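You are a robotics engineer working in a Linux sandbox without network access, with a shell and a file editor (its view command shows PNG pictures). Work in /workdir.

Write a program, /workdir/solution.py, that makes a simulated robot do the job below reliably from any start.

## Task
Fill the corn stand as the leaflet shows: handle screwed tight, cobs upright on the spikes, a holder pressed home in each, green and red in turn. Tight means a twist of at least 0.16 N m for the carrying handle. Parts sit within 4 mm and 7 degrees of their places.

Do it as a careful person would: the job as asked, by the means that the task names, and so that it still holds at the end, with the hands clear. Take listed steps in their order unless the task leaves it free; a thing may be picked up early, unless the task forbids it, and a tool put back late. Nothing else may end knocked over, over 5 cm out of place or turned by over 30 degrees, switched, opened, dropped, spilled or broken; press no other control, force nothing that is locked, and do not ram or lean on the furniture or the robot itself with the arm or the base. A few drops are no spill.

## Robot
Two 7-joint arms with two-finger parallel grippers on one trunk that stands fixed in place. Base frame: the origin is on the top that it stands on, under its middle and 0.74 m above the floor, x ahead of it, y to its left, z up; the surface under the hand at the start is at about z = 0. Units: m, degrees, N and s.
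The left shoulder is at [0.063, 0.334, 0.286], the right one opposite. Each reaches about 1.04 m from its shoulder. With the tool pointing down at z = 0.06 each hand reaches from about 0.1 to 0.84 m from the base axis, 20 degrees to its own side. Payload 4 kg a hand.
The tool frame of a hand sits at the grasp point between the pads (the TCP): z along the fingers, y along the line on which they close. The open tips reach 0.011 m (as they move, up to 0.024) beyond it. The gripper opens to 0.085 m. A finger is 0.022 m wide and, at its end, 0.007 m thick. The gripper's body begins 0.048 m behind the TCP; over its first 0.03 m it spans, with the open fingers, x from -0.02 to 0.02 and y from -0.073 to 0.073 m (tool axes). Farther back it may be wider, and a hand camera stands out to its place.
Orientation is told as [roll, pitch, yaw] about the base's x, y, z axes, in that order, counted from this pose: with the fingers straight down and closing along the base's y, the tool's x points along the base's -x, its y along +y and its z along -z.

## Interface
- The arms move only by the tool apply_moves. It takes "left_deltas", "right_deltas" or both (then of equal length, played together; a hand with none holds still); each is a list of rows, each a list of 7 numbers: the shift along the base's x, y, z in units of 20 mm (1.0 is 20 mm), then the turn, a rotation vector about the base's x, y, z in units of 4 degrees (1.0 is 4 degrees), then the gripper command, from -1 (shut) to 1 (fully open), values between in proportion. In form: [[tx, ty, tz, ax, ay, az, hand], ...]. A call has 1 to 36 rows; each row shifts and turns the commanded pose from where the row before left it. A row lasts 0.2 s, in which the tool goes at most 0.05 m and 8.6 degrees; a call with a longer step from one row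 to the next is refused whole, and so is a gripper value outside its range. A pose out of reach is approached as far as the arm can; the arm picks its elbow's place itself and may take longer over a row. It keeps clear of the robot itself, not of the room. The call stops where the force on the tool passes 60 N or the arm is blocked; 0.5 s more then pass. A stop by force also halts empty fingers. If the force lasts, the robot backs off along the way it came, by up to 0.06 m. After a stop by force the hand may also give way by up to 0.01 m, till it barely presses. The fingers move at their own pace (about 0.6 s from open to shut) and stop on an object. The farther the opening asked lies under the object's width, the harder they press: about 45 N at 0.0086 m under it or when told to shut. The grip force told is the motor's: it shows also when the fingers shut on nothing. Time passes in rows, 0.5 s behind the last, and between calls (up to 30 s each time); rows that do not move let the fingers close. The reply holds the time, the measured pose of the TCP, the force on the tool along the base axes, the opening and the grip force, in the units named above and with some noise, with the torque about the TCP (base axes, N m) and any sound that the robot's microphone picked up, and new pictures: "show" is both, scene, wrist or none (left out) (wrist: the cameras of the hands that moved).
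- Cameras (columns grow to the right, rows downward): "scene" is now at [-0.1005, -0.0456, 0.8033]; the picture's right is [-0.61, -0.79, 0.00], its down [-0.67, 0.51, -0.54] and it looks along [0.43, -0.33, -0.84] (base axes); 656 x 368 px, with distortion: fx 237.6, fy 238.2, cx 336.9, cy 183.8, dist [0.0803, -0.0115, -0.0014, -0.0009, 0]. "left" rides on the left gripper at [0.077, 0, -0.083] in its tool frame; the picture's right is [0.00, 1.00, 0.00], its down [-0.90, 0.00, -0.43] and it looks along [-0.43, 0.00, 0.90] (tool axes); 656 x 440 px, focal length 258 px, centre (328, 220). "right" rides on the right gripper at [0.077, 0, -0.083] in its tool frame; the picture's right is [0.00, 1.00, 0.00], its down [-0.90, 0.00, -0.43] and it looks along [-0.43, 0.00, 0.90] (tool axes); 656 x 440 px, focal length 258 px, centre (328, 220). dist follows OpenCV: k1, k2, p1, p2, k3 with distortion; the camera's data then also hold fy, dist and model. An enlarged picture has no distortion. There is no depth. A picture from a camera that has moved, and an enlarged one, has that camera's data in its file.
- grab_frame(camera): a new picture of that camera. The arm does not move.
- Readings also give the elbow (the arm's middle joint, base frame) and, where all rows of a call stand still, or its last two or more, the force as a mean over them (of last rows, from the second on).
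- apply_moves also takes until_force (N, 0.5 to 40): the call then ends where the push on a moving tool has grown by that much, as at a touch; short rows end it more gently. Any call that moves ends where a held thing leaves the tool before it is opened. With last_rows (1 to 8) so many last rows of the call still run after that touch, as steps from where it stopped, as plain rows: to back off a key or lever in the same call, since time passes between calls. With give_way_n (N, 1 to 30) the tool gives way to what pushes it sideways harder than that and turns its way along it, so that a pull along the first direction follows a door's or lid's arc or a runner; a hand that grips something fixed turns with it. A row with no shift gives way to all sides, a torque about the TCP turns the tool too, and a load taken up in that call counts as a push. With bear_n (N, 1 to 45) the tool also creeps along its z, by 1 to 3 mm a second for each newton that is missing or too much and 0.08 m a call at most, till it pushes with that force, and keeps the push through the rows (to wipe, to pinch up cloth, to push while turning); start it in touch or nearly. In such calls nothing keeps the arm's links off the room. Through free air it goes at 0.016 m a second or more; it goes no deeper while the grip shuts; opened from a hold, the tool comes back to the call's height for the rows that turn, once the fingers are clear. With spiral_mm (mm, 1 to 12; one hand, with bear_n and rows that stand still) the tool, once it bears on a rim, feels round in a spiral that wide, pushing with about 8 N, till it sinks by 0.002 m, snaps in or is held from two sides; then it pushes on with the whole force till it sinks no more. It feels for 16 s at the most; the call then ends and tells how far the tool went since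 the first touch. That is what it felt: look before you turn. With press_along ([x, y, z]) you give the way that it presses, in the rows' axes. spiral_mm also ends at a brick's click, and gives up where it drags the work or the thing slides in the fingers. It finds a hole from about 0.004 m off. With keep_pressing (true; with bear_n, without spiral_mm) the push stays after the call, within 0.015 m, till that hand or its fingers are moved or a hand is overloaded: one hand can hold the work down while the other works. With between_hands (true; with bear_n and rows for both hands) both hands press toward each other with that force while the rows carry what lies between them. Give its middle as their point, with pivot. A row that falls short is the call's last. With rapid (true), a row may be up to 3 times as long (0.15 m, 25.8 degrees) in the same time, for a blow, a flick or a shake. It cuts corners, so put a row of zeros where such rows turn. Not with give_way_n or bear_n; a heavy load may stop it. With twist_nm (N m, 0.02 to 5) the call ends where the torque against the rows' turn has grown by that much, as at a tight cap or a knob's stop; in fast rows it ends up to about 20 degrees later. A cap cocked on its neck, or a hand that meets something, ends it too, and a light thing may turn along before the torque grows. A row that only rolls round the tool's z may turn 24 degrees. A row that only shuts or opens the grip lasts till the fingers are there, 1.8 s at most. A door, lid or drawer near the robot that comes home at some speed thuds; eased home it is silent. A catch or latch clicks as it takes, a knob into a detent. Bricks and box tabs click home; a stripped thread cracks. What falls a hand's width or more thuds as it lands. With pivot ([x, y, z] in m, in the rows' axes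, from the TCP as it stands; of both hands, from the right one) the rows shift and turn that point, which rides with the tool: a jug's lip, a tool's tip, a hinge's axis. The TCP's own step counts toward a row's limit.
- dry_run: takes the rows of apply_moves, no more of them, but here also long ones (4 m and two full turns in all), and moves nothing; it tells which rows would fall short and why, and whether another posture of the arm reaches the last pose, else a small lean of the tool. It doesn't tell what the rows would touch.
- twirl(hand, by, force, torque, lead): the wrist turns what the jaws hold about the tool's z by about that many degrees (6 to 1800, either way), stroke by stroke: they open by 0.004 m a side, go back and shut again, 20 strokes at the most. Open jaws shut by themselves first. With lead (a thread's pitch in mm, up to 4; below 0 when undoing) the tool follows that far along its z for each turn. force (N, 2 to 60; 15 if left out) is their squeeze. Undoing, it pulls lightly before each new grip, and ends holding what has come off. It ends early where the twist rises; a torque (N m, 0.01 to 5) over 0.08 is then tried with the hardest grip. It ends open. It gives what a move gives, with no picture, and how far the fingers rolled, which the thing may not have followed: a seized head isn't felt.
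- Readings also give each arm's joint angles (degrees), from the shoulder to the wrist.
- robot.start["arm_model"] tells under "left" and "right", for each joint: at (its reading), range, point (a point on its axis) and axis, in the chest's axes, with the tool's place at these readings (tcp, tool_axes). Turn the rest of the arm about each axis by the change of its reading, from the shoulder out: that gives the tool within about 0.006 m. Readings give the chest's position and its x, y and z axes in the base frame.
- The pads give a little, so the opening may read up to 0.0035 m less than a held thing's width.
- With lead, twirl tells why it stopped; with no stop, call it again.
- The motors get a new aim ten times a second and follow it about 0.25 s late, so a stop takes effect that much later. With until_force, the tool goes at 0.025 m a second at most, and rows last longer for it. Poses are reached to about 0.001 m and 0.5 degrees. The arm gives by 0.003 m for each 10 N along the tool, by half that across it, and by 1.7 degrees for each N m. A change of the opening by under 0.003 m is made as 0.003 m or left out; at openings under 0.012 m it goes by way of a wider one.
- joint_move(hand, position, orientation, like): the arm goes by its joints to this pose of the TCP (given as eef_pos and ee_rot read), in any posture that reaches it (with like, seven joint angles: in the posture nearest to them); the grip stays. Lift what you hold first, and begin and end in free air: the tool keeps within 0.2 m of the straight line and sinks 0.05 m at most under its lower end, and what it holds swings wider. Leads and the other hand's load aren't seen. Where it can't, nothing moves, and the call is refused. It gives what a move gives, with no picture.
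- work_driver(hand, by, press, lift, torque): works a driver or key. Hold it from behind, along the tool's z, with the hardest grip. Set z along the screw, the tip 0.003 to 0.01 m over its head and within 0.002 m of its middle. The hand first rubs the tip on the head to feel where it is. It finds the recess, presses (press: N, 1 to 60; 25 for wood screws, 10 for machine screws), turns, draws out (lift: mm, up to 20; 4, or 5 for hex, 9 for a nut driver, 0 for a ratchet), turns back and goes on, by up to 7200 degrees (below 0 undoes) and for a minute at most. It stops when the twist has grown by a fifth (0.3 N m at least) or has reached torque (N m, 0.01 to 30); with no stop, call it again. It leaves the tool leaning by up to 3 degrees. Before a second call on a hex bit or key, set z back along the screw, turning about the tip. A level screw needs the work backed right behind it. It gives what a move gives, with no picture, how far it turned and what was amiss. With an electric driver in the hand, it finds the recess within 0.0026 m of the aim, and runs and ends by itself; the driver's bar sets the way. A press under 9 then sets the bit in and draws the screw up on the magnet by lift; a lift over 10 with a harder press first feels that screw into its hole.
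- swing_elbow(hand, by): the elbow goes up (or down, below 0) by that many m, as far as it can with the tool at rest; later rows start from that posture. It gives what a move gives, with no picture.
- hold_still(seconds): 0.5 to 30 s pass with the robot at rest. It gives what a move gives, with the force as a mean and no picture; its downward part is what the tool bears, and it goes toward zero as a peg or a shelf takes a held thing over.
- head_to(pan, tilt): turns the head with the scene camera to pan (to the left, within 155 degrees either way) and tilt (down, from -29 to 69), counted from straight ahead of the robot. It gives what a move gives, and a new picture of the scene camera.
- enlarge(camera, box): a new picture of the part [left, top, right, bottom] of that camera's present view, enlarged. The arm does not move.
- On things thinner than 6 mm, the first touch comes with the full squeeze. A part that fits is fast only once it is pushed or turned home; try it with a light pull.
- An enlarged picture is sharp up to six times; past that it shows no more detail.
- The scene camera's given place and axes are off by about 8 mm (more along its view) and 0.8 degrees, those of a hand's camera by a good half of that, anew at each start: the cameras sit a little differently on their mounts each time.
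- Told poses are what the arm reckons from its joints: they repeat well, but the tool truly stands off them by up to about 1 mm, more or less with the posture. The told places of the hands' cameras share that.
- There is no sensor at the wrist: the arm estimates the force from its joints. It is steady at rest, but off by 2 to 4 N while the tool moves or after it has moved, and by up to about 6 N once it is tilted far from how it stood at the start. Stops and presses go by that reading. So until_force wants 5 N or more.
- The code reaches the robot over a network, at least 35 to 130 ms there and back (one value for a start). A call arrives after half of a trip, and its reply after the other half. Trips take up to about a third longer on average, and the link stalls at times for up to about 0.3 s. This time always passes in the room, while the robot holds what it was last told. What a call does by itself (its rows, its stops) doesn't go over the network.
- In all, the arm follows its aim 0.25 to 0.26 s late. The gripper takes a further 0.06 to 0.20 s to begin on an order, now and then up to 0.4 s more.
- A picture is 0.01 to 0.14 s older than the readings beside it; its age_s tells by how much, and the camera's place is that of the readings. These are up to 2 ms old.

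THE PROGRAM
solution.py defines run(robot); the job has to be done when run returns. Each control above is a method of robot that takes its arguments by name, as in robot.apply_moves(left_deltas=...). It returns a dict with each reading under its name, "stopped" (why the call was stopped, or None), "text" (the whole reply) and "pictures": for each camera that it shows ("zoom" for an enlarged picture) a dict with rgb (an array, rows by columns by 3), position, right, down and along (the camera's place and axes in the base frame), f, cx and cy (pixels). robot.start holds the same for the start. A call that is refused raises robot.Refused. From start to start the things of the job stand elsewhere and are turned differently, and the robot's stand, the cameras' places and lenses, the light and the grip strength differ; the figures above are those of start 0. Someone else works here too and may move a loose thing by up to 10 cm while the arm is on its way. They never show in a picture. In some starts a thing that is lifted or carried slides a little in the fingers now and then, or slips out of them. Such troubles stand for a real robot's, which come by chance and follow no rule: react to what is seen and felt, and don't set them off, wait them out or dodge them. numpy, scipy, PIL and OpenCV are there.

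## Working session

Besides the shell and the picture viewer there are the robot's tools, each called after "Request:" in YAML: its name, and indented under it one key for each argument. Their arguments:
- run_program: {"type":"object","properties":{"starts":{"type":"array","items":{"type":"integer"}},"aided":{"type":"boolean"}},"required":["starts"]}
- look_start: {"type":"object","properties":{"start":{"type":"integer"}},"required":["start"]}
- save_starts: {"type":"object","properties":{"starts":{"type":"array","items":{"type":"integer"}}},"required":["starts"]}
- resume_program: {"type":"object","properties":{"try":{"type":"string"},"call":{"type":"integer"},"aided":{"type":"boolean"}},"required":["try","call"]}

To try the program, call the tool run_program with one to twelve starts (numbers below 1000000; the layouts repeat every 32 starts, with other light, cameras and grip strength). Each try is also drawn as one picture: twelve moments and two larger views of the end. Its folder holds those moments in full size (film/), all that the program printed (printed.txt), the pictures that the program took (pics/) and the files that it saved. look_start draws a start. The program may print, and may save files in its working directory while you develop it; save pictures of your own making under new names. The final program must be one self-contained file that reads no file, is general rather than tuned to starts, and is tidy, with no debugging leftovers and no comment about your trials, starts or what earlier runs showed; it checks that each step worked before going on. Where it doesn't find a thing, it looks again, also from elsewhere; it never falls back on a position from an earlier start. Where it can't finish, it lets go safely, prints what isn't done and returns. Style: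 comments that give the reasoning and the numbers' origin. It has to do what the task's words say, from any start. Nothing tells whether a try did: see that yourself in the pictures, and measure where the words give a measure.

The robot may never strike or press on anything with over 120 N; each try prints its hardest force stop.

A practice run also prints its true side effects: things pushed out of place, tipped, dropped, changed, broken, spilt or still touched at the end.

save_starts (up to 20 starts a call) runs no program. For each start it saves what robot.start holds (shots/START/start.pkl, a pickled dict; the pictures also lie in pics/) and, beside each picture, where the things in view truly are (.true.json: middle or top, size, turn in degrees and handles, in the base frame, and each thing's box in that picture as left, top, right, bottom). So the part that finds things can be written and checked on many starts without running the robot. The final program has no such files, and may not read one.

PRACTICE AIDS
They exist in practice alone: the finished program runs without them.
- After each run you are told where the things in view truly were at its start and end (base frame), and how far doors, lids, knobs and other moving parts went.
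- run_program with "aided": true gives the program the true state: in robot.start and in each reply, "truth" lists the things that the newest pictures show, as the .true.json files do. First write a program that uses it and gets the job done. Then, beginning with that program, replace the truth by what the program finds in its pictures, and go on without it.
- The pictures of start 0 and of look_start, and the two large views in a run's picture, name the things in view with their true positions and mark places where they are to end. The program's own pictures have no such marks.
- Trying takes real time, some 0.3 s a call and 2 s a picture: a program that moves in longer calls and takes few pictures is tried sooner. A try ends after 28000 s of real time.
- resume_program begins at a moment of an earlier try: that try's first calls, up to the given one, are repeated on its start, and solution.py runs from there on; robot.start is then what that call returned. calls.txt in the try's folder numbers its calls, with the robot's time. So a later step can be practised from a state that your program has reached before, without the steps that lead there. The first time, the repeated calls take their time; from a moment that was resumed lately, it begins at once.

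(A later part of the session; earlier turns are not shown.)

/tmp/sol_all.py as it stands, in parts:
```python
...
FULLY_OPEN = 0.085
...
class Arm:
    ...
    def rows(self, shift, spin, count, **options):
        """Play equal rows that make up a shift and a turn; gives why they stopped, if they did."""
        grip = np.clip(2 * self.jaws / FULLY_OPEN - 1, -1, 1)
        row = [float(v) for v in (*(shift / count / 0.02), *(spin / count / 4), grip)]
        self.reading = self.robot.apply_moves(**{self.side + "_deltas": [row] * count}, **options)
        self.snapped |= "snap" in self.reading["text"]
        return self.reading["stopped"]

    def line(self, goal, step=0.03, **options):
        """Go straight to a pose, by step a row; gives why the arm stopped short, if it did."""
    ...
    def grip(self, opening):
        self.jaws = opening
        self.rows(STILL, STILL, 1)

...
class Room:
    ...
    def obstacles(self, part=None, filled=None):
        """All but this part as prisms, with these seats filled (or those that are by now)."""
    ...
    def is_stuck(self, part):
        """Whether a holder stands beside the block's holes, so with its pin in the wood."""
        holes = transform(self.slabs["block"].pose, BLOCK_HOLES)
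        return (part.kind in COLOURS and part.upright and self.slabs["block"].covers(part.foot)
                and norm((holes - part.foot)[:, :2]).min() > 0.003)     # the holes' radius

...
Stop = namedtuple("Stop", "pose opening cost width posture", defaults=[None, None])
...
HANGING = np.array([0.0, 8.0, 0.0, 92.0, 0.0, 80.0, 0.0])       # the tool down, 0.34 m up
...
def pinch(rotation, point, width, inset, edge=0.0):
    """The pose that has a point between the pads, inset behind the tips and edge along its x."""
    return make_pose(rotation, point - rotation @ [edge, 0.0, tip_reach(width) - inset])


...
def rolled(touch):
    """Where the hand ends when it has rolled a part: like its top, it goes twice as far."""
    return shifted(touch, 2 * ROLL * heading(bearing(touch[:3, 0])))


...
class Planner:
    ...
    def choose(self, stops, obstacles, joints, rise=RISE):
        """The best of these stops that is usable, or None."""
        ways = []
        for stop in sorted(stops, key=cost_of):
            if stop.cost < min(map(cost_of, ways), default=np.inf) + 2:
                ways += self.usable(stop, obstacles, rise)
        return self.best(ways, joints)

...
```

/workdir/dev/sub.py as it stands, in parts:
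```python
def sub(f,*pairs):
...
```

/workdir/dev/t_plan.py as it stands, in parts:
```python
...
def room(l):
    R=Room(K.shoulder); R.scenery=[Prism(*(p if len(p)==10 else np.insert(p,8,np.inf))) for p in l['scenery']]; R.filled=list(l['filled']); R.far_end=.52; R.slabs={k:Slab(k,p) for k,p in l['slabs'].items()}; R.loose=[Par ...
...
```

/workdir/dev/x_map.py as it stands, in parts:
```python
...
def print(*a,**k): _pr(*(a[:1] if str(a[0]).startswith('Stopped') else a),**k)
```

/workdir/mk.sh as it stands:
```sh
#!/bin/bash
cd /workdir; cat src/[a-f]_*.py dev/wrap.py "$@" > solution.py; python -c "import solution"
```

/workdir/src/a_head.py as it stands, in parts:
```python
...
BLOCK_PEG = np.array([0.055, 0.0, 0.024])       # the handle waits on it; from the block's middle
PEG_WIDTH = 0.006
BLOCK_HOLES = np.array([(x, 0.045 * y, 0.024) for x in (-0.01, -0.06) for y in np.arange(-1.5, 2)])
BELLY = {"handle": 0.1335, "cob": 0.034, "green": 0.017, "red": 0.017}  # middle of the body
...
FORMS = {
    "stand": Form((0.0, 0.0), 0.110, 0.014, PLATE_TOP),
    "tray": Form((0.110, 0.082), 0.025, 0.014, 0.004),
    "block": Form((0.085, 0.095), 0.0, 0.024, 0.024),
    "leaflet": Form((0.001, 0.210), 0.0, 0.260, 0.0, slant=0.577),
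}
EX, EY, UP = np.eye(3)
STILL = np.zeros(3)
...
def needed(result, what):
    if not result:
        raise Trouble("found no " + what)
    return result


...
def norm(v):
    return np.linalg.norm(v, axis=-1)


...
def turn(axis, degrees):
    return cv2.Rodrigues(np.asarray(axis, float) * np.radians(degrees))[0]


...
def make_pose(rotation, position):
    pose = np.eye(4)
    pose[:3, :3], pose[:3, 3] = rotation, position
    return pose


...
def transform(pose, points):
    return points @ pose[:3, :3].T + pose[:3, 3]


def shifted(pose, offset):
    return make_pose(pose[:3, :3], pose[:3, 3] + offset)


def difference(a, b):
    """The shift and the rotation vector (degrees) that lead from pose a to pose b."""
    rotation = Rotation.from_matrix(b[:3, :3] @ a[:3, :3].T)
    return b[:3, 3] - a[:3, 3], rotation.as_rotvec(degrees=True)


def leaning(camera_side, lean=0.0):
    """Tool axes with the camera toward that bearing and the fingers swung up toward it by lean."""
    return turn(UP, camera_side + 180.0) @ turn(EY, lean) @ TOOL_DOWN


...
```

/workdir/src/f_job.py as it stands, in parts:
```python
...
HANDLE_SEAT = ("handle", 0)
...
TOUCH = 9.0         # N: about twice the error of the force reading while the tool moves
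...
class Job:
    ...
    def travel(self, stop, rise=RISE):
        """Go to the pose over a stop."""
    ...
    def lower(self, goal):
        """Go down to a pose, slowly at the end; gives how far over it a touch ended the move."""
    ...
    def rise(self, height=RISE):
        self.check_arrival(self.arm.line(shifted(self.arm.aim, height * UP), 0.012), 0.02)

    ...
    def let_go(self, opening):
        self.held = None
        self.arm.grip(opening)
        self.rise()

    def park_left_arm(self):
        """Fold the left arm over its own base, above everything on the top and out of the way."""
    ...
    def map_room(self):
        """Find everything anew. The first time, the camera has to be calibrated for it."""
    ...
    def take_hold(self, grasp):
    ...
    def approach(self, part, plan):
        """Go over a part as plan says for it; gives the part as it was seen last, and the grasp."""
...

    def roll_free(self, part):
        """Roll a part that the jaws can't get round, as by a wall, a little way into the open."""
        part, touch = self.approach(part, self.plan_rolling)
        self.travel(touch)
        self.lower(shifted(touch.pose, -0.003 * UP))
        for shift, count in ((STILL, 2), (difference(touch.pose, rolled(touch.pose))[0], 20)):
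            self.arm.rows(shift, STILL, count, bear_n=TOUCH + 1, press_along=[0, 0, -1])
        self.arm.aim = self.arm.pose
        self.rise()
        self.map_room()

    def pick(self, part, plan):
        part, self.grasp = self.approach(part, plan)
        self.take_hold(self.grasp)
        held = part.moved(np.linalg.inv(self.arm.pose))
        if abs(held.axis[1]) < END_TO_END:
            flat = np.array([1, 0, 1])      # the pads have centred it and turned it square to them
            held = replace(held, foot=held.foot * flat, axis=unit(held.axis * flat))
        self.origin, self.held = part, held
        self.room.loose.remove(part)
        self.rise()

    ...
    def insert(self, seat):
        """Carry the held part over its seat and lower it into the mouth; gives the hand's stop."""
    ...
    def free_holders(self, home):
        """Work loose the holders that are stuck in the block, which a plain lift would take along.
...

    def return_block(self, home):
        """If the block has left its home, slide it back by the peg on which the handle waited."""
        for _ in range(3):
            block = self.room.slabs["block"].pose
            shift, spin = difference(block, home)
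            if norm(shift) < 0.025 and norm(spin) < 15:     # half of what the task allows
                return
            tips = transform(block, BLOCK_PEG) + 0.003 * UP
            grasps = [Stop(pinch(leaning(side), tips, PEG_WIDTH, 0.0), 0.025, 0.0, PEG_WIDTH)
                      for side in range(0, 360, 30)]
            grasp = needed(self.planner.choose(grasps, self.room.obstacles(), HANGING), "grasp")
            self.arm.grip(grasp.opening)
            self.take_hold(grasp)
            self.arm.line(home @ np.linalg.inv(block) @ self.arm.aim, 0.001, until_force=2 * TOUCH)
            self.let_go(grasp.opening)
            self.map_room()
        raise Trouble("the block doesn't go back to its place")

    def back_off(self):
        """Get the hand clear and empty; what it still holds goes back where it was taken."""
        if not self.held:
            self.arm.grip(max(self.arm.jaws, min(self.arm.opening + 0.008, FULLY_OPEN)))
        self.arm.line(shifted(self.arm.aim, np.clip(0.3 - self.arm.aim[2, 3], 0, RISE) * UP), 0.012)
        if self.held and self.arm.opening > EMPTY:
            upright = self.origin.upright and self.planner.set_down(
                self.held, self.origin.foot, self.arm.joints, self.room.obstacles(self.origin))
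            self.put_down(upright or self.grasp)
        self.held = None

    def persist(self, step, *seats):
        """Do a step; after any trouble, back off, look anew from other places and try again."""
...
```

```bash
cd /workdir && cat dev/sub.py && python - <<'E'
import sys; sys.path.insert(0,'dev')
from sub import sub
sub('f_job.py',
('''    def roll_free(self, part):
        """Roll a part that the jaws can't get round, as by a wall, a little way into the open."""
        part, touch = self.approach(part, self.plan_rolling)
        self.travel(touch)
        self.lower(shifted(touch.pose, -0.003 * UP))
        for shift, count in ((STILL, 2), (difference(touch.pose, rolled(touch.pose))[0], 20)):
            self.arm.rows(shift, STILL, count, bear_n=TOUCH + 1, press_along=[0, 0, -1])
        self.arm.aim = self.arm.pose
        self.rise()
        self.map_room()
''','''    def stroke(self, touch, goal):
        """Set the fingertips on a thing and draw them to a pose, bearing on it all the way."""
        self.travel(touch)
        self.lower(shifted(touch.pose, -0.003 * UP))
        for motion in ((STILL, STILL, 2), (*difference(touch.pose, goal), 24)):
            self.arm.rows(*motion, bear_n=TOUCH + 1, press_along=[0, 0, -1])
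        self.arm.aim = self.arm.pose
        self.rise()
        self.map_room()

    def roll_free(self, part):
        """Roll a part that the jaws can't get round, as by a wall, a little way into the open."""
        part, touch = self.approach(part, self.plan_rolling)
        self.stroke(touch, rolled(touch.pose))
'''),
(('''    def return_block(self, home):''','''    def back_off(self):'''),
'''    def return_block(self, home):
        """If the block has left its home, slide it back under the spread fingertips."""
        for _ in range(3):
            block = self.room.slabs["block"].pose
            shift, spin = difference(block, home)
            if norm(shift) < 0.025 and norm(spin) < 15:     # half of what the task allows
                return
            top = transform(block, FORMS["block"].height * UP)
            touches = [Stop(pinch(leaning(side), top, FULLY_OPEN, -0.003), FULLY_OPEN, 0.0)
                       for side in range(0, 360, 15)]
            touch = self.planner.choose(touches, self.room.obstacles(), HANGING)
            if touch:
                self.stroke(touch, home @ np.linalg.inv(block) @ touch.pose)
        print("The block may not be back in its place.")

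'''))
sub('a_head.py',('PEG_WIDTH = 0.006\n',''))
E
grep -n "def return_block" -A22 src/f_job.py
```

```text
def sub(f,*pairs):
    f='/workdir/src/'+f if '/' not in f else f
    s=open(f).read()
    for a,b in pairs:
        if isinstance(a,tuple):
            i=s.index(a[0]); j=s.index(a[1],i) if a[1] else len(s); s=s[:i]+b+s[j:]
        else:
            assert s.count(a)==1,(s.count(a),a)
            s=s.replace(a,b)
    open(f,'w').write(s)
506:    def return_block(self, home):
507-        """If the block has left its home, slide it back under the spread fingertips."""
508-        for _ in range(3):
509-            block = self.room.slabs["block"].pose
510-            shift, spin = difference(block, home)
511-            if norm(shift) < 0.025 and norm(spin) < 15:     # half of what the task allows
512-                return
513-            top = transform(block, FORMS["block"].height * UP)
514-            touches = [Stop(pinch(leaning(side), top, FULLY_OPEN, -0.003), FULLY_OPEN, 0.0)
515-                       for side in range(0, 360, 15)]
516-            touch = self.planner.choose(touches, self.room.obstacles(), HANGING)
517-            if touch:
518-                self.stroke(touch, home @ np.linalg.inv(block) @ touch.pose)
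519-        print("The block may not be back in its place.")
520-
521-    def back_off(self):
522-        """Get the hand clear and empty; what it still holds goes back where it was taken."""
523-        if not self.held:
524-            self.arm.grip(max(self.arm.jaws, min(self.arm.opening + 0.008, FULLY_OPEN)))
525-        self.arm.line(shifted(self.arm.aim, np.clip(0.3 - self.arm.aim[2, 3], 0, RISE) * UP), 0.012)
526-        if self.held and self.arm.opening > EMPTY:
527-            upright = self.origin.upright and self.planner.set_down(
528-                self.held, self.origin.foot, self.arm.joints, self.room.obstacles(self.origin))
```

```bash
cd /workdir && python - <<'E'
import sys; sys.path.insert(0,'dev')
from sub import sub
sub('f_job.py',
('''bearing on it all the way."""
        self.travel(touch)
''','''bearing on it all the way."""
        self.arm.grip(touch.opening)
        self.travel(touch)
'''))
E
cat > dev/x_blk.py <<'E'
def _work(J):
    J.park_left_arm(); J.persist(J.fill,HANDLE_SEAT); home=J.room.slabs['block'].pose
    def p(h,tag):
        s,w=difference(h,J.room.slabs['block'].pose); print('block',tag,(s*1000).round()[:2],w.round()[2], [p for p in J.room.loose if J.room.is_stuck(p)])
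    J.persist(lambda:J.free_holders(home)); p(home,'freed')
    st=J.stroke; cur=[home]
    J.stroke=lambda a,b:(st(a,b),p(cur[0],'stroke'))
    J.persist(lambda:J.return_block(home)); p(home,'home')
    away=home@make_pose(turn(UP,-40),[-0.03,-0.01,0]); cur[0]=away
    J.persist(lambda:J.return_block(away)); cur[0]=home
    J.persist(lambda:J.return_block(home))
Job.work=_work
E
./mk.sh dev/x_blk.py
```

```text
(no output)
```

Request:
run_program:
  starts: [3011,1027]
  aided: true

```text
start 3011: the program ran to its end; ended at 1146 s after 496 calls; force stops 0; side effects: none; picture: runs/049_start3011/film.png
truly, at the start (base frame, m): corn stand middle [0.31, -0.57, 0.02], turned -90.0 degrees; corn cob middle [0.238, -0.237, 0.038], turned -90.0 degrees; corn cob middle [0.238, -0.305, 0.038], turned -50.0 degrees; corn cob middle [0.238, -0.373, 0.038], turned -10.0 degrees; corn cob middle [0.32, -0.237, 0.038], turned 30.0 degrees; corn cob middle [0.32, -0.373, 0.038], turned 70.0 degrees; corn cob middle [0.402, -0.237, 0.038], turned 110.0 degrees; corn cob middle [0.402, -0.305, 0.038], turned 150.0 degrees; corn cob middle [0.402, -0.373, 0.038], turned -170.0 degrees; carrying handle middle [0.37, -0.81, 0.101], turned 90.0 degrees; green corn holder middle [0.146, -0.626, 0.01], turned -60.0 degrees; green corn holder middle [0.222, -0.948, 0.01], turned -62.0 degrees; green corn holder middle [0.079, -0.79, 0.01], turned -143.0 degrees; green corn holder middle [0.297, -0.739, 0.033], turned 130.0 degrees; red corn holder middle [0.465, -0.597, 0.01], turned -34.0 degrees; red corn holder middle [0.082, -0.704, 0.01], turned -172.0 degrees
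truly, at the end (base frame, m): corn stand middle [0.31, -0.57, 0.02], turned -90.0 degrees; corn cob middle [0.238, -0.237, 0.038], turned -90.0 degrees; corn cob middle [0.238, -0.305, 0.038], turned -50.0 degrees; corn cob middle [0.238, -0.373, 0.038], turned -10.0 degrees; corn cob middle [0.32, -0.237, 0.038], turned 30.0 degrees; corn cob middle [0.32, -0.373, 0.038], turned 70.0 degrees; corn cob middle [0.402, -0.237, 0.038], turned 110.0 degrees; corn cob middle [0.402, -0.305, 0.038], turned 150.0 degrees; corn cob middle [0.402, -0.373, 0.038], turned -170.0 degrees; carrying handle middle [0.31, -0.57, 0.093], turned 153.0 degrees; green corn holder middle [0.146, -0.626, 0.01], turned -60.0 degrees; green corn holder middle [0.222, -0.948, 0.01], turned -62.0 degrees; green corn holder middle [0.079, -0.79, 0.01], turned -143.0 degrees; red corn holder middle [0.465, -0.597, 0.01], turned -34.0 degrees; red corn holder middle [0.082, -0.704, 0.01], turned -172.0 degrees; red corn holder middle [0.465, -0.683, 0.01], turned 125.0 degrees
Trouble: the green part is not where it was seen
Trouble: the green part is not where it was seen
block freed [14.  3.] 7.0 []
block home [14.  3.] 7.0 []
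block stroke [44. 12.] 46.0 []
block stroke [44. 12.] 46.0 []
Trouble: stopped in row 3 (right hand): the held thing left the tool; the commanded pose is now the measured one
Trouble: stopped in row 3 (right hand): the held thing left the tool; the commanded pose is now the measured one
block stroke [44. 12.] 46.0 []
block stroke [44. 12.] 46.0 []
block stroke [43. 12.] 46.0 []
The block may not be back in its place.
Done: the handle is tight, and all cobs and holders show in their places.
t 1146 cpu 176 pics 184

start 1027: the program ran to its end; ended at 777 s after 312 calls; force stops 0; side effects: none; picture: runs/049_start1027/film.png
truly, at the start (base frame, m): corn stand middle [0.31, -0.57, 0.02], turned -90.0 degrees; corn cob middle [0.238, -0.237, 0.038], turned -90.0 degrees; corn cob middle [0.238, -0.305, 0.038], turned -50.0 degrees; corn cob middle [0.238, -0.373, 0.038], turned -10.0 degrees; corn cob middle [0.32, -0.237, 0.038], turned 30.0 degrees; corn cob middle [0.32, -0.373, 0.038], turned 70.0 degrees; corn cob middle [0.402, -0.237, 0.038], turned 110.0 degrees; corn cob middle [0.402, -0.305, 0.038], turned 150.0 degrees; corn cob middle [0.402, -0.373, 0.038], turned -170.0 degrees; carrying handle middle [0.37, -0.81, 0.101], turned 90.0 degrees; green corn holder middle [0.146, -0.626, 0.01], turned -60.0 degrees; green corn holder middle [0.222, -0.948, 0.01], turned -62.0 degrees; green corn holder middle [0.079, -0.79, 0.01], turned -143.0 degrees; green corn holder middle [0.297, -0.739, 0.033], turned 130.0 degrees; red corn holder middle [0.465, -0.597, 0.01], turned -34.0 degrees; red corn holder middle [0.082, -0.704, 0.01], turned -172.0 degrees
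truly, at the end (base frame, m): corn stand middle [0.312, -0.563, 0.02], turned -90.0 degrees; corn cob middle [0.238, -0.237, 0.038], turned -90.0 degrees; corn cob middle [0.238, -0.305, 0.038], turned -50.0 degrees; corn cob middle [0.238, -0.373, 0.038], turned -10.0 degrees; corn cob middle [0.32, -0.237, 0.038], turned 30.0 degrees; corn cob middle [0.32, -0.373, 0.038], turned 70.0 degrees; corn cob middle [0.402, -0.237, 0.038], turned 110.0 degrees; corn cob middle [0.402, -0.305, 0.038], turned 150.0 degrees; corn cob middle [0.402, -0.373, 0.038], turned -170.0 degrees; carrying handle middle [0.312, -0.563, 0.093], turned 148.0 degrees; green corn holder middle [0.146, -0.626, 0.01], turned -60.0 degrees; green corn holder middle [0.079, -0.79, 0.01], turned -143.0 degrees; red corn holder middle [0.465, -0.597, 0.01], turned -34.0 degrees; red corn holder middle [0.082, -0.704, 0.01], turned -172.0 degrees; red corn holder middle [0.512, -0.88, 0.01], turned -103.0 degrees; red corn holder middle [0.465, -0.683, 0.01], turned 125.0 degrees
Trouble: the green part is not where it was seen
block freed [-63.  12.] -50.0 []
block stroke [-26.   9.] -32.0 []
block stroke [-26.   9.] -32.0 []
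block stroke [-26.   9.] -32.0 []
The block may not be back in its place.
block home [-26.   9.] -32.0 []
block stroke [-26.   9.] -32.0 []
block stroke [-26.   9.] -32.0 []
block stroke [-26.   9.] -32.0 []
The block may not be back in its place.
Done: the handle is tight, and all cobs and holders show in their places.
t 777 cpu 110 pics 99
```

```bash
cd /workdir && cat dev/rl.py | head -40; grep -n "stroke\|lower\|STOP\|rise\|block(\|stand(" runs/049_start1027/log.txt | cut -c1-190 | sed -n 1,60p
```

```text
from lib import *
NM={'handle':'carrying handle','cob':'corn cob','green':'green corn holder','red':'red corn holder','stand':'corn stand'}
def err(p,T):
    c=(p.top+p.nose)/2 if isinstance(p,Part) else p.middle
    return min((c-t['centre'] for t in T or [] if t['name']==NM[p.kind]),key=norm,default=np.full(3,np.nan))
def draw(v,things,z=1,col=(0,255,255),im=None):
    if im is None: im=cv2.resize(v.rgb,None,fx=z,fy=z,interpolation=cv2.INTER_CUBIC)
    for t in things:
        if (t.middle-v.eye)@v.pose[:3,2]<.03: continue
        for e in edges(v,t):
            p=(v.project(outline(v,e[1])[0])+.5)*z-.5
            for q in p: cv2.circle(im,tuple(np.clip(q*8,-9999,99999).round().astype(int).tolist()),10,col,-1,cv2.LINE_AA,3)
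    return im
MOUNT={}
def recal(run):
    Z=list(rviews(run,['calibrate_camera'])); st=next(rviews(run,['inspect_stand'])).room.stand
    MOUNT[run],st,res=calibrate(Z,st); print(run,'recal',MOUNT[run][:3,3]*1000,st.middle,res*1000)
def rviews(run,tags=None):
    d=glob.glob(f'/workdir/runs/{run}')[0]
    L=pickle.load(open(d+'/log.pkl','rb'))
    fs=[f for f in sorted(glob.glob(d+'/pics/*.png'),key=lambda f:int(f.split('/')[-1].split('_')[0])) if '/000_' not in f]
    for l,f in zip(L,fs[-len(L):]):
        if tags and l['tag'] not in tags: continue
        cam=Camera(); cam.mount,cam.gains=MOUNT.get(run,L[-1]['mount']),L[-1]['gains']
        v=view(f,l['opening'],cam); v.tool=l['tool']; v.tag=l['tag']; v.truth=l['truth']; v.log=l; v.file=f; v.run=d.split('/')[-1]
        R=Room(np.array([.06,-.33,.286])); R.scenery=[Prism(*(p if len(p)==10 else np.insert(p,8,np.inf))) for p in l['scenery']]; R.filled=l['filled']; R.far_end=.52; R.slabs={k:Slab(k,p) for k,p in l['slabs'].items()}; R.loose=[Part(**p) for p in l['loose']]
        v.room=R; v.part=l['held'] and Part(**l['held']).moved(v.tool)
        yield v
def runs(pat): return [d.split('/')[-1] for d in sorted(glob.glob('/workdir/runs/'+pat))]
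def central(v,things): return min(things,key=lambda p:norm(v.project(p.middle)-[328,220]))
24:    52   fit calibrate_camera stand([ 311.1 -568. ] 0.0 m0.77) d [ 0.3 -0.3  0.9]
25:    52  calibrate_camera [6] -> None stand([ 309.7 -570.1] -0.1 m0.77) [ 4.2 -2.1  1. ]
28:    57  inspect_stand -> view stand([ 309.5 -569.7] -0.2 m0.74)
38:    68       stand([ 309.5 -569.7] -0.2 m0.74)
40:    68       block([ 314.5 -810. ] -0.0 m0.81)
66:    85    lower [ 369.2 -810.3  162.1] -> -0.0010 at [ 369.5 -810.2  161.1] F [-1.  0.  1.] op 47.3
67:    88    rise -> None at [ 369.1 -809.5  252.2] F [-1.  0. -0.] op 31.3
78:   100   lower [ 309.4 -569.5  153.9] -> 0.0053 at [ 309.7 -570.   159.2] F [-1. -0.  2.] op 31.3
81:   103   twirl chest axes: [[1.0, 0.0, 0.0], [0.0, 1.0, 0.0], [0.0, 0.0, 1.0]] | head pan, tilt: [-58.7, 52.9] | fingers rolled: 720.0 | strokes: 5
82:   154   STOP twirl the twist at the wrist rose to the torque asked for
83:   154   twirl head pan, tilt: [-58.7, 52.9] | fingers rolled: 685.0 | strokes: 6 | stopped: the twist at the wrist rose to the torque asked for
85:   216  rise -> None at [ 309.5 -568.8  245.9] F [-2.  0. -0.] op 42.1
88:   221   inspect_stand -> view stand([ 309.3 -568.8] -0.1 m0.76)
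95:   233  lower [ 296.9 -739.5   60.5] -> -0.0003 at [ 297.  -739.2   60.2] F [-1.  1.  2.] op 39.2
96:   243  rise -> None at [ 295.6 -738.7  154.4] F [-0. -1.  0.] op 40.5
101:   252  lower [ 291.8 -738.4   60.5] -> 0.0002 at [ 291.1 -738.5   60.7] F [-1.  0.  0.] op 40.5
102:   261  rise -> None at [ 295.8 -738.9  155. ] F [-1. -0.  0.] op 39.7
107:   270  lower [ 297.2 -739.9   60.5] -> -0.0003 at [ 296.7 -739.8   60.2] F [-1.  1.  1.] op 39.7
108:   278  rise -> None at [ 296.  -738.9  154.4] F [-1. -0.  1.] op 40.5
123:   301  lower [ 292.7 -737.    71.9] -> 0.0005 at [ 292.1 -736.9   72.4] F [-1.  1.  1.] op 40.5
124:   310  rise -> None at [ 295.9 -739.5  166.7] F [-1.  0. -0.] op 39.7
133:   317  inspect_stand -> view stand([ 311.6 -563.3] -0.1 m0.76)
151:   340  inspect_stand -> view stand([ 311.6 -563.4] -0.1 m0.76)
160:   355       stand([ 311.6 -563.4] -0.1 m0.76)
162:   355       block([ 251.3 -798. ] -50.5 m0.82)
181:   378 lower [ 251.3 -798.    35. ] -> -0.0001 at [ 251.2 -798.4   34.9] F [-0.  1.  0.] op 85.3
182:   386 rise -> None at [ 314.  -809.6  119.1] F [-1.  0.  0.] op 85.3
198:   411  inspect_stand -> view stand([ 311.2 -563.4] -0.1 m0.76)
207:   426       stand([ 311.2 -563.4] -0.1 m0.76)
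209:   426       block([ 288.6 -800.7] -32.0 m0.82)
227:   448 lower [ 288.6 -800.7   35. ] -> -0.0001 at [ 288.5 -800.3   34.9] F [-1.  1.  1.] op 85.3
228:   456 rise -> None at [ 315.  -810.7  118.5] F [-0.  1.  1.] op 85.3
244:   480  inspect_stand -> view stand([ 311.7 -563.3] -0.1 m0.76)
253:   495       stand([ 311.7 -563.3] -0.1 m0.76)
255:   495       block([ 288.7 -800.8] -32.0 m0.82)
273:   518 lower [ 288.7 -800.8   35. ] -> -0.0000 at [ 288.4 -800.7   35. ] F [-0.  0.  1.] op 85.3
274:   526 rise -> None at [ 315.1 -810.4  118.9] F [ 0. -0.  1.] op 85.3
290:   550  inspect_stand -> view stand([ 311.2 -563.4] -0.1 m0.76)
299:   566       stand([ 311.2 -563.4] -0.1 m0.76)
301:   566       block([ 288.7 -800.8] -32.0 m0.82)
319:   589 lower [ 288.7 -800.8   35. ] -> -0.0002 at [ 288.9 -800.7   34.8] F [0. 0. 2.] op 85.3
320:   597 rise -> None at [ 315.2 -810.5  118.9] F [-0.  1.  2.] op 85.3
336:   622  inspect_stand -> view stand([ 311.3 -563.5] -0.1 m0.76)
345:   636       stand([ 311.3 -563.5] -0.1 m0.76)
347:   636       block([ 289. -801.] -32.0 m0.82)
365:   659 lower [ 289. -801.   35.] -> -0.0002 at [ 288.7 -801.    34.8] F [-0.  1.  2.] op 85.3
366:   667 rise -> None at [ 315.2 -810.7  118.3] F [-0. -0. -0.] op 85.3
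382:   691  inspect_stand -> view stand([ 311.5 -563.4] -0.1 m0.76)
391:   706       stand([ 311.5 -563.4] -0.1 m0.76)
393:   706       block([ 288.4 -801.1] -32.0 m0.82)
411:   729 lower [ 288.4 -801.1   35. ] -> -0.0003 at [ 287.9 -800.7   34.7] F [-2.  0.  1.] op 85.3
412:   737 rise -> None at [ 315.  -810.4  118.3] F [-0.  2. -0.] op 85.3
428:   761  inspect_stand -> view stand([ 311.4 -563.5] -0.1 m0.76)
437:   777       stand([ 311.4 -563.5] -0.1 m0.76)
439:   777       block([ 288.8 -801.4] -32.0 m0.82)
```

View /workdir/runs/049_start1027/film.png

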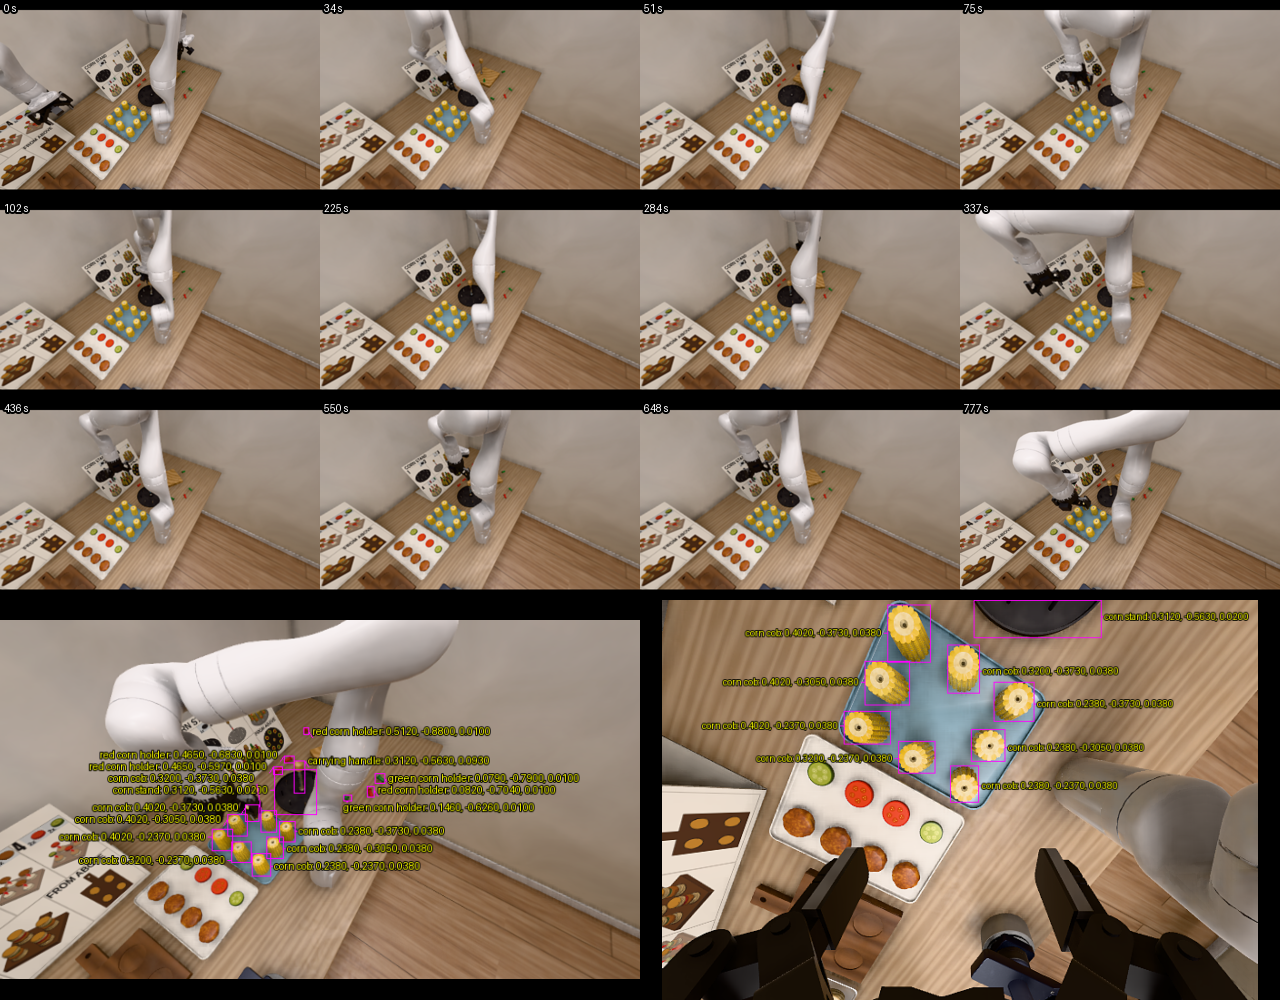

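```bash
cd /workdir && python - <<'E'
import sys; sys.path.insert(0,'dev')
from sub import sub
sub('f_job.py',
(('''    def stroke(self, touch, goal):''','''    def pick(self, part, plan):'''),
'''    def roll_free(self, part):
        """Roll a part that the jaws can't get round, as by a wall, a little way into the open."""
        part, touch = self.approach(part, self.plan_rolling)
        self.travel(touch)
        self.lower(shifted(touch.pose, -0.003 * UP))
        for shift, count in ((STILL, 2), (difference(touch.pose, rolled(touch.pose))[0], 20)):
            self.arm.rows(shift, STILL, count, bear_n=TOUCH + 1, press_along=[0, 0, -1])
        self.arm.aim = self.arm.pose
        self.rise()
        self.map_room()

'''),
(('''    def return_block(self, home):''','''    def back_off(self):'''),
'''    def return_block(self, home):
        """If the block has left its home, drag it back by the peg on which the handle waited."""
        def is_home():
            shift, spin = difference(self.room.slabs["block"].pose, home)
            return norm(shift) < 0.035 and norm(spin) < 21      # 70 % of what the task allows

        if is_home():
            return
        block = self.room.slabs["block"].pose
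        tips = transform(block, BLOCK_PEG) + 0.003 * UP
        grasps = [Stop(pinch(leaning(side), tips, PEG_WIDTH, 0.0), 0.025, 0.0, PEG_WIDTH)
                  for side in range(0, 360, 30)]
        grasp = needed(self.planner.choose(grasps, self.room.obstacles(), HANGING), "grasp")
        self.arm.grip(grasp.opening)
        self.take_hold(grasp)
        # The peg turns in the pads, so the block follows like a cart with its axle at the back. It
        # ends straighter if that is first drawn as near to its home as it gets.
        ahead = block[:3, 0] * (transform(home - block, -0.09 * EX) @ block[:3, 0])
        for goal in (shifted(grasp.pose, ahead), home @ np.linalg.inv(block) @ grasp.pose):
            self.arm.line(goal, 0.001, until_force=2 * TOUCH)
        self.let_go(grasp.opening)
        self.map_room()
        if not is_home():
            print("The handle's block is not quite back in its place.")

'''))
sub('a_head.py',('BLOCK_HOLES = ','PEG_WIDTH = 0.008\nBLOCK_HOLES = '))
E
cat > dev/x_blk.py <<'E'
def _work(J):
    J.park_left_arm(); J.persist(J.fill,HANDLE_SEAT); home=J.room.slabs['block'].pose
    def p(h,tag):
        s,w=difference(h,J.room.slabs['block'].pose); print('block',tag,(s*1000).round()[:2],w.round()[2], [p for p in J.room.loose if J.room.is_stuck(p)])
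    J.persist(lambda:J.free_holders(home)); p(home,'freed')
    J.persist(lambda:J.return_block(home)); p(home,'home')
Job.work=_work
E
./mk.sh dev/x_blk.py
```

```text
(no output)
```

Request:
run_program:
  starts: [3011,1027,99,131]
  aided: true

```text
start 3011: the program ran to its end; ended at 608 s after 249 calls; force stops 0; side effects: none; picture: runs/050_start3011/film.png
truly, at the start (base frame, m): corn stand middle [0.31, -0.57, 0.02], turned -90.0 degrees; corn cob middle [0.238, -0.237, 0.038], turned -90.0 degrees; corn cob middle [0.238, -0.305, 0.038], turned -50.0 degrees; corn cob middle [0.238, -0.373, 0.038], turned -10.0 degrees; corn cob middle [0.32, -0.237, 0.038], turned 30.0 degrees; corn cob middle [0.32, -0.373, 0.038], turned 70.0 degrees; corn cob middle [0.402, -0.237, 0.038], turned 110.0 degrees; corn cob middle [0.402, -0.305, 0.038], turned 150.0 degrees; corn cob middle [0.402, -0.373, 0.038], turned -170.0 degrees; carrying handle middle [0.37, -0.81, 0.101], turned 90.0 degrees; green corn holder middle [0.146, -0.626, 0.01], turned -60.0 degrees; green corn holder middle [0.222, -0.948, 0.01], turned -62.0 degrees; green corn holder middle [0.079, -0.79, 0.01], turned -143.0 degrees; green corn holder middle [0.297, -0.739, 0.033], turned 130.0 degrees; red corn holder middle [0.465, -0.597, 0.01], turned -34.0 degrees; red corn holder middle [0.082, -0.704, 0.01], turned -172.0 degrees
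truly, at the end (base frame, m): corn stand middle [0.311, -0.568, 0.02], turned -90.0 degrees; corn cob middle [0.238, -0.237, 0.038], turned -90.0 degrees; corn cob middle [0.238, -0.305, 0.038], turned -50.0 degrees; corn cob middle [0.238, -0.373, 0.038], turned -10.0 degrees; corn cob middle [0.32, -0.237, 0.038], turned 30.0 degrees; corn cob middle [0.32, -0.373, 0.038], turned 70.0 degrees; corn cob middle [0.402, -0.237, 0.038], turned 110.0 degrees; corn cob middle [0.402, -0.305, 0.038], turned 150.0 degrees; corn cob middle [0.402, -0.373, 0.038], turned -170.0 degrees; carrying handle middle [0.311, -0.568, 0.093], turned 69.0 degrees; green corn holder middle [0.146, -0.626, 0.01], turned -60.0 degrees; green corn holder middle [0.222, -0.948, 0.01], turned -62.0 degrees; green corn holder middle [0.079, -0.79, 0.01], turned -143.0 degrees; red corn holder middle [0.465, -0.597, 0.01], turned -34.0 degrees; red corn holder middle [0.082, -0.704, 0.01], turned -172.0 degrees; red corn holder middle [0.465, -0.683, 0.01], turned 125.0 degrees
Trouble: the green part is not where it was seen
Trouble: the green part is not where it was seen
block freed [-64.  13.] -49.0 []
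The handle's block is not quite back in its place.
block home [ 4. 20.] -22.0 []
Done: the handle is tight, and all cobs and holders show in their places.
t 608 cpu 75 pics 87

start 1027: the program ran to its end; ended at 462 s after 179 calls; force stops 0; side effects: none; picture: runs/050_start1027/film.png
truly, at the start (base frame, m): corn stand middle [0.31, -0.57, 0.02], turned -90.0 degrees; corn cob middle [0.238, -0.237, 0.038], turned -90.0 degrees; corn cob middle [0.238, -0.305, 0.038], turned -50.0 degrees; corn cob middle [0.238, -0.373, 0.038], turned -10.0 degrees; corn cob middle [0.32, -0.237, 0.038], turned 30.0 degrees; corn cob middle [0.32, -0.373, 0.038], turned 70.0 degrees; corn cob middle [0.402, -0.237, 0.038], turned 110.0 degrees; corn cob middle [0.402, -0.305, 0.038], turned 150.0 degrees; corn cob middle [0.402, -0.373, 0.038], turned -170.0 degrees; carrying handle middle [0.37, -0.81, 0.101], turned 90.0 degrees; green corn holder middle [0.146, -0.626, 0.01], turned -60.0 degrees; green corn holder middle [0.222, -0.948, 0.01], turned -62.0 degrees; green corn holder middle [0.079, -0.79, 0.01], turned -143.0 degrees; green corn holder middle [0.297, -0.739, 0.033], turned 130.0 degrees; red corn holder middle [0.465, -0.597, 0.01], turned -34.0 degrees; red corn holder middle [0.082, -0.704, 0.01], turned -172.0 degrees
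truly, at the end (base frame, m): corn stand middle [0.312, -0.565, 0.02], turned -90.0 degrees; corn cob middle [0.238, -0.237, 0.038], turned -90.0 degrees; corn cob middle [0.238, -0.305, 0.038], turned -50.0 degrees; corn cob middle [0.238, -0.373, 0.038], turned -10.0 degrees; corn cob middle [0.32, -0.237, 0.038], turned 30.0 degrees; corn cob middle [0.32, -0.373, 0.038], turned 70.0 degrees; corn cob middle [0.402, -0.237, 0.038], turned 110.0 degrees; corn cob middle [0.402, -0.305, 0.038], turned 150.0 degrees; corn cob middle [0.402, -0.373, 0.038], turned -170.0 degrees; carrying handle middle [0.312, -0.565, 0.093], turned 67.0 degrees; green corn holder middle [0.146, -0.626, 0.01], turned -60.0 degrees; green corn holder middle [0.079, -0.79, 0.01], turned -143.0 degrees; green corn holder middle [0.435, -0.703, 0.01], turned -150.0 degrees; red corn holder middle [0.465, -0.597, 0.01], turned -34.0 degrees; red corn holder middle [0.082, -0.704, 0.01], turned -172.0 degrees; red corn holder middle [0.512, -0.88, 0.01], turned -103.0 degrees
Trouble: the green part is not where it was seen
block freed [-71.  20.] -53.0 []
block home [ 3. 18.] -17.0 []
Done: the handle is tight, and all cobs and holders show in their places.
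t 462 cpu 53 pics 59

start 99: the program ran to its end; ended at 451 s after 167 calls; force stops 0; side effects: none; picture: runs/050_start99/film.png
truly, at the start (base frame, m): corn stand middle [0.31, -0.57, 0.02], turned -90.0 degrees; corn cob middle [0.238, -0.237, 0.038], turned -90.0 degrees; corn cob middle [0.238, -0.305, 0.038], turned -50.0 degrees; corn cob middle [0.238, -0.373, 0.038], turned -10.0 degrees; corn cob middle [0.32, -0.237, 0.038], turned 30.0 degrees; corn cob middle [0.32, -0.373, 0.038], turned 70.0 degrees; corn cob middle [0.402, -0.237, 0.038], turned 110.0 degrees; corn cob middle [0.402, -0.305, 0.038], turned 150.0 degrees; corn cob middle [0.402, -0.373, 0.038], turned -170.0 degrees; carrying handle middle [0.37, -0.81, 0.101], turned 90.0 degrees; green corn holder middle [0.146, -0.626, 0.01], turned -60.0 degrees; green corn holder middle [0.222, -0.948, 0.01], turned -62.0 degrees; green corn holder middle [0.079, -0.79, 0.01], turned -143.0 degrees; green corn holder middle [0.297, -0.739, 0.033], turned 130.0 degrees; red corn holder middle [0.465, -0.597, 0.01], turned -34.0 degrees; red corn holder middle [0.082, -0.704, 0.01], turned -172.0 degrees
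truly, at the end (base frame, m): corn stand middle [0.313, -0.561, 0.02], turned -90.0 degrees; corn cob middle [0.238, -0.237, 0.038], turned -90.0 degrees; corn cob middle [0.238, -0.305, 0.038], turned -50.0 degrees; corn cob middle [0.238, -0.373, 0.038], turned -10.0 degrees; corn cob middle [0.32, -0.237, 0.038], turned 30.0 degrees; corn cob middle [0.32, -0.373, 0.038], turned 70.0 degrees; corn cob middle [0.402, -0.237, 0.038], turned 110.0 degrees; corn cob middle [0.402, -0.305, 0.038], turned 150.0 degrees; corn cob middle [0.402, -0.373, 0.038], turned -170.0 degrees; carrying handle middle [0.313, -0.561, 0.093], turned 147.0 degrees; green corn holder middle [0.146, -0.626, 0.01], turned -60.0 degrees; green corn holder middle [0.222, -0.948, 0.01], turned -62.0 degrees; green corn holder middle [0.079, -0.79, 0.01], turned -143.0 degrees; red corn holder middle [0.465, -0.597, 0.01], turned -34.0 degrees; red corn holder middle [0.082, -0.704, 0.01], turned -172.0 degrees; pickle slice middle [0.45, -0.126, 0.008], turned 173.0 degrees
Trouble: the green part is not where it was seen
block freed [-67.  16.] -51.0 []
The handle's block is not quite back in its place.
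block home [ 7. 19.] -22.0 []
Done: the handle is tight, and all cobs and holders show in their places.
t 451 cpu 47 pics 53

start 131: the program ran to its end; ended at 489 s after 205 calls; force stops 0; side effects: none; picture: runs/050_start131/film.png
truly, at the start (base frame, m): corn stand middle [0.31, -0.57, 0.02], turned -90.0 degrees; corn cob middle [0.238, -0.237, 0.038], turned -90.0 degrees; corn cob middle [0.238, -0.305, 0.038], turned -50.0 degrees; corn cob middle [0.238, -0.373, 0.038], turned -10.0 degrees; corn cob middle [0.32, -0.237, 0.038], turned 30.0 degrees; corn cob middle [0.32, -0.373, 0.038], turned 70.0 degrees; corn cob middle [0.402, -0.237, 0.038], turned 110.0 degrees; corn cob middle [0.402, -0.305, 0.038], turned 150.0 degrees; corn cob middle [0.402, -0.373, 0.038], turned -170.0 degrees; carrying handle middle [0.37, -0.81, 0.101], turned 90.0 degrees; green corn holder middle [0.146, -0.626, 0.01], turned -60.0 degrees; green corn holder middle [0.222, -0.948, 0.01], turned -62.0 degrees; green corn holder middle [0.079, -0.79, 0.01], turned -143.0 degrees; green corn holder middle [0.297, -0.739, 0.033], turned 130.0 degrees; red corn holder middle [0.465, -0.597, 0.01], turned -34.0 degrees; red corn holder middle [0.082, -0.704, 0.01], turned -172.0 degrees
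truly, at the end (base frame, m): corn stand middle [0.31, -0.57, 0.02], turned -90.0 degrees; corn cob middle [0.238, -0.237, 0.038], turned -90.0 degrees; corn cob middle [0.238, -0.305, 0.038], turned -50.0 degrees; corn cob middle [0.238, -0.373, 0.038], turned -10.0 degrees; corn cob middle [0.32, -0.237, 0.038], turned 30.0 degrees; corn cob middle [0.32, -0.373, 0.038], turned 70.0 degrees; corn cob middle [0.402, -0.237, 0.038], turned 110.0 degrees; corn cob middle [0.402, -0.305, 0.038], turned 150.0 degrees; corn cob middle [0.402, -0.373, 0.038], turned -170.0 degrees; carrying handle middle [0.31, -0.57, 0.093], turned 64.0 degrees; green corn holder middle [0.146, -0.626, 0.01], turned -60.0 degrees; green corn holder middle [0.222, -0.948, 0.01], turned -62.0 degrees; green corn holder middle [0.079, -0.79, 0.01], turned -143.0 degrees; green corn holder middle [0.159, -0.731, 0.01], turned 67.0 degrees; red corn holder middle [0.465, -0.597, 0.01], turned -34.0 degrees; red corn holder middle [0.082, -0.704, 0.01], turned -172.0 degrees
Trouble: the green part is not where it was seen
Trouble: the green part is not where it was seen
Trouble: the green part is not where it was seen
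block freed [2. 1.] 1.0 []
block home [2. 1.] 1.0 []
Done: the handle is tight, and all cobs and holders show in their places.
t 489 cpu 50 pics 67
```

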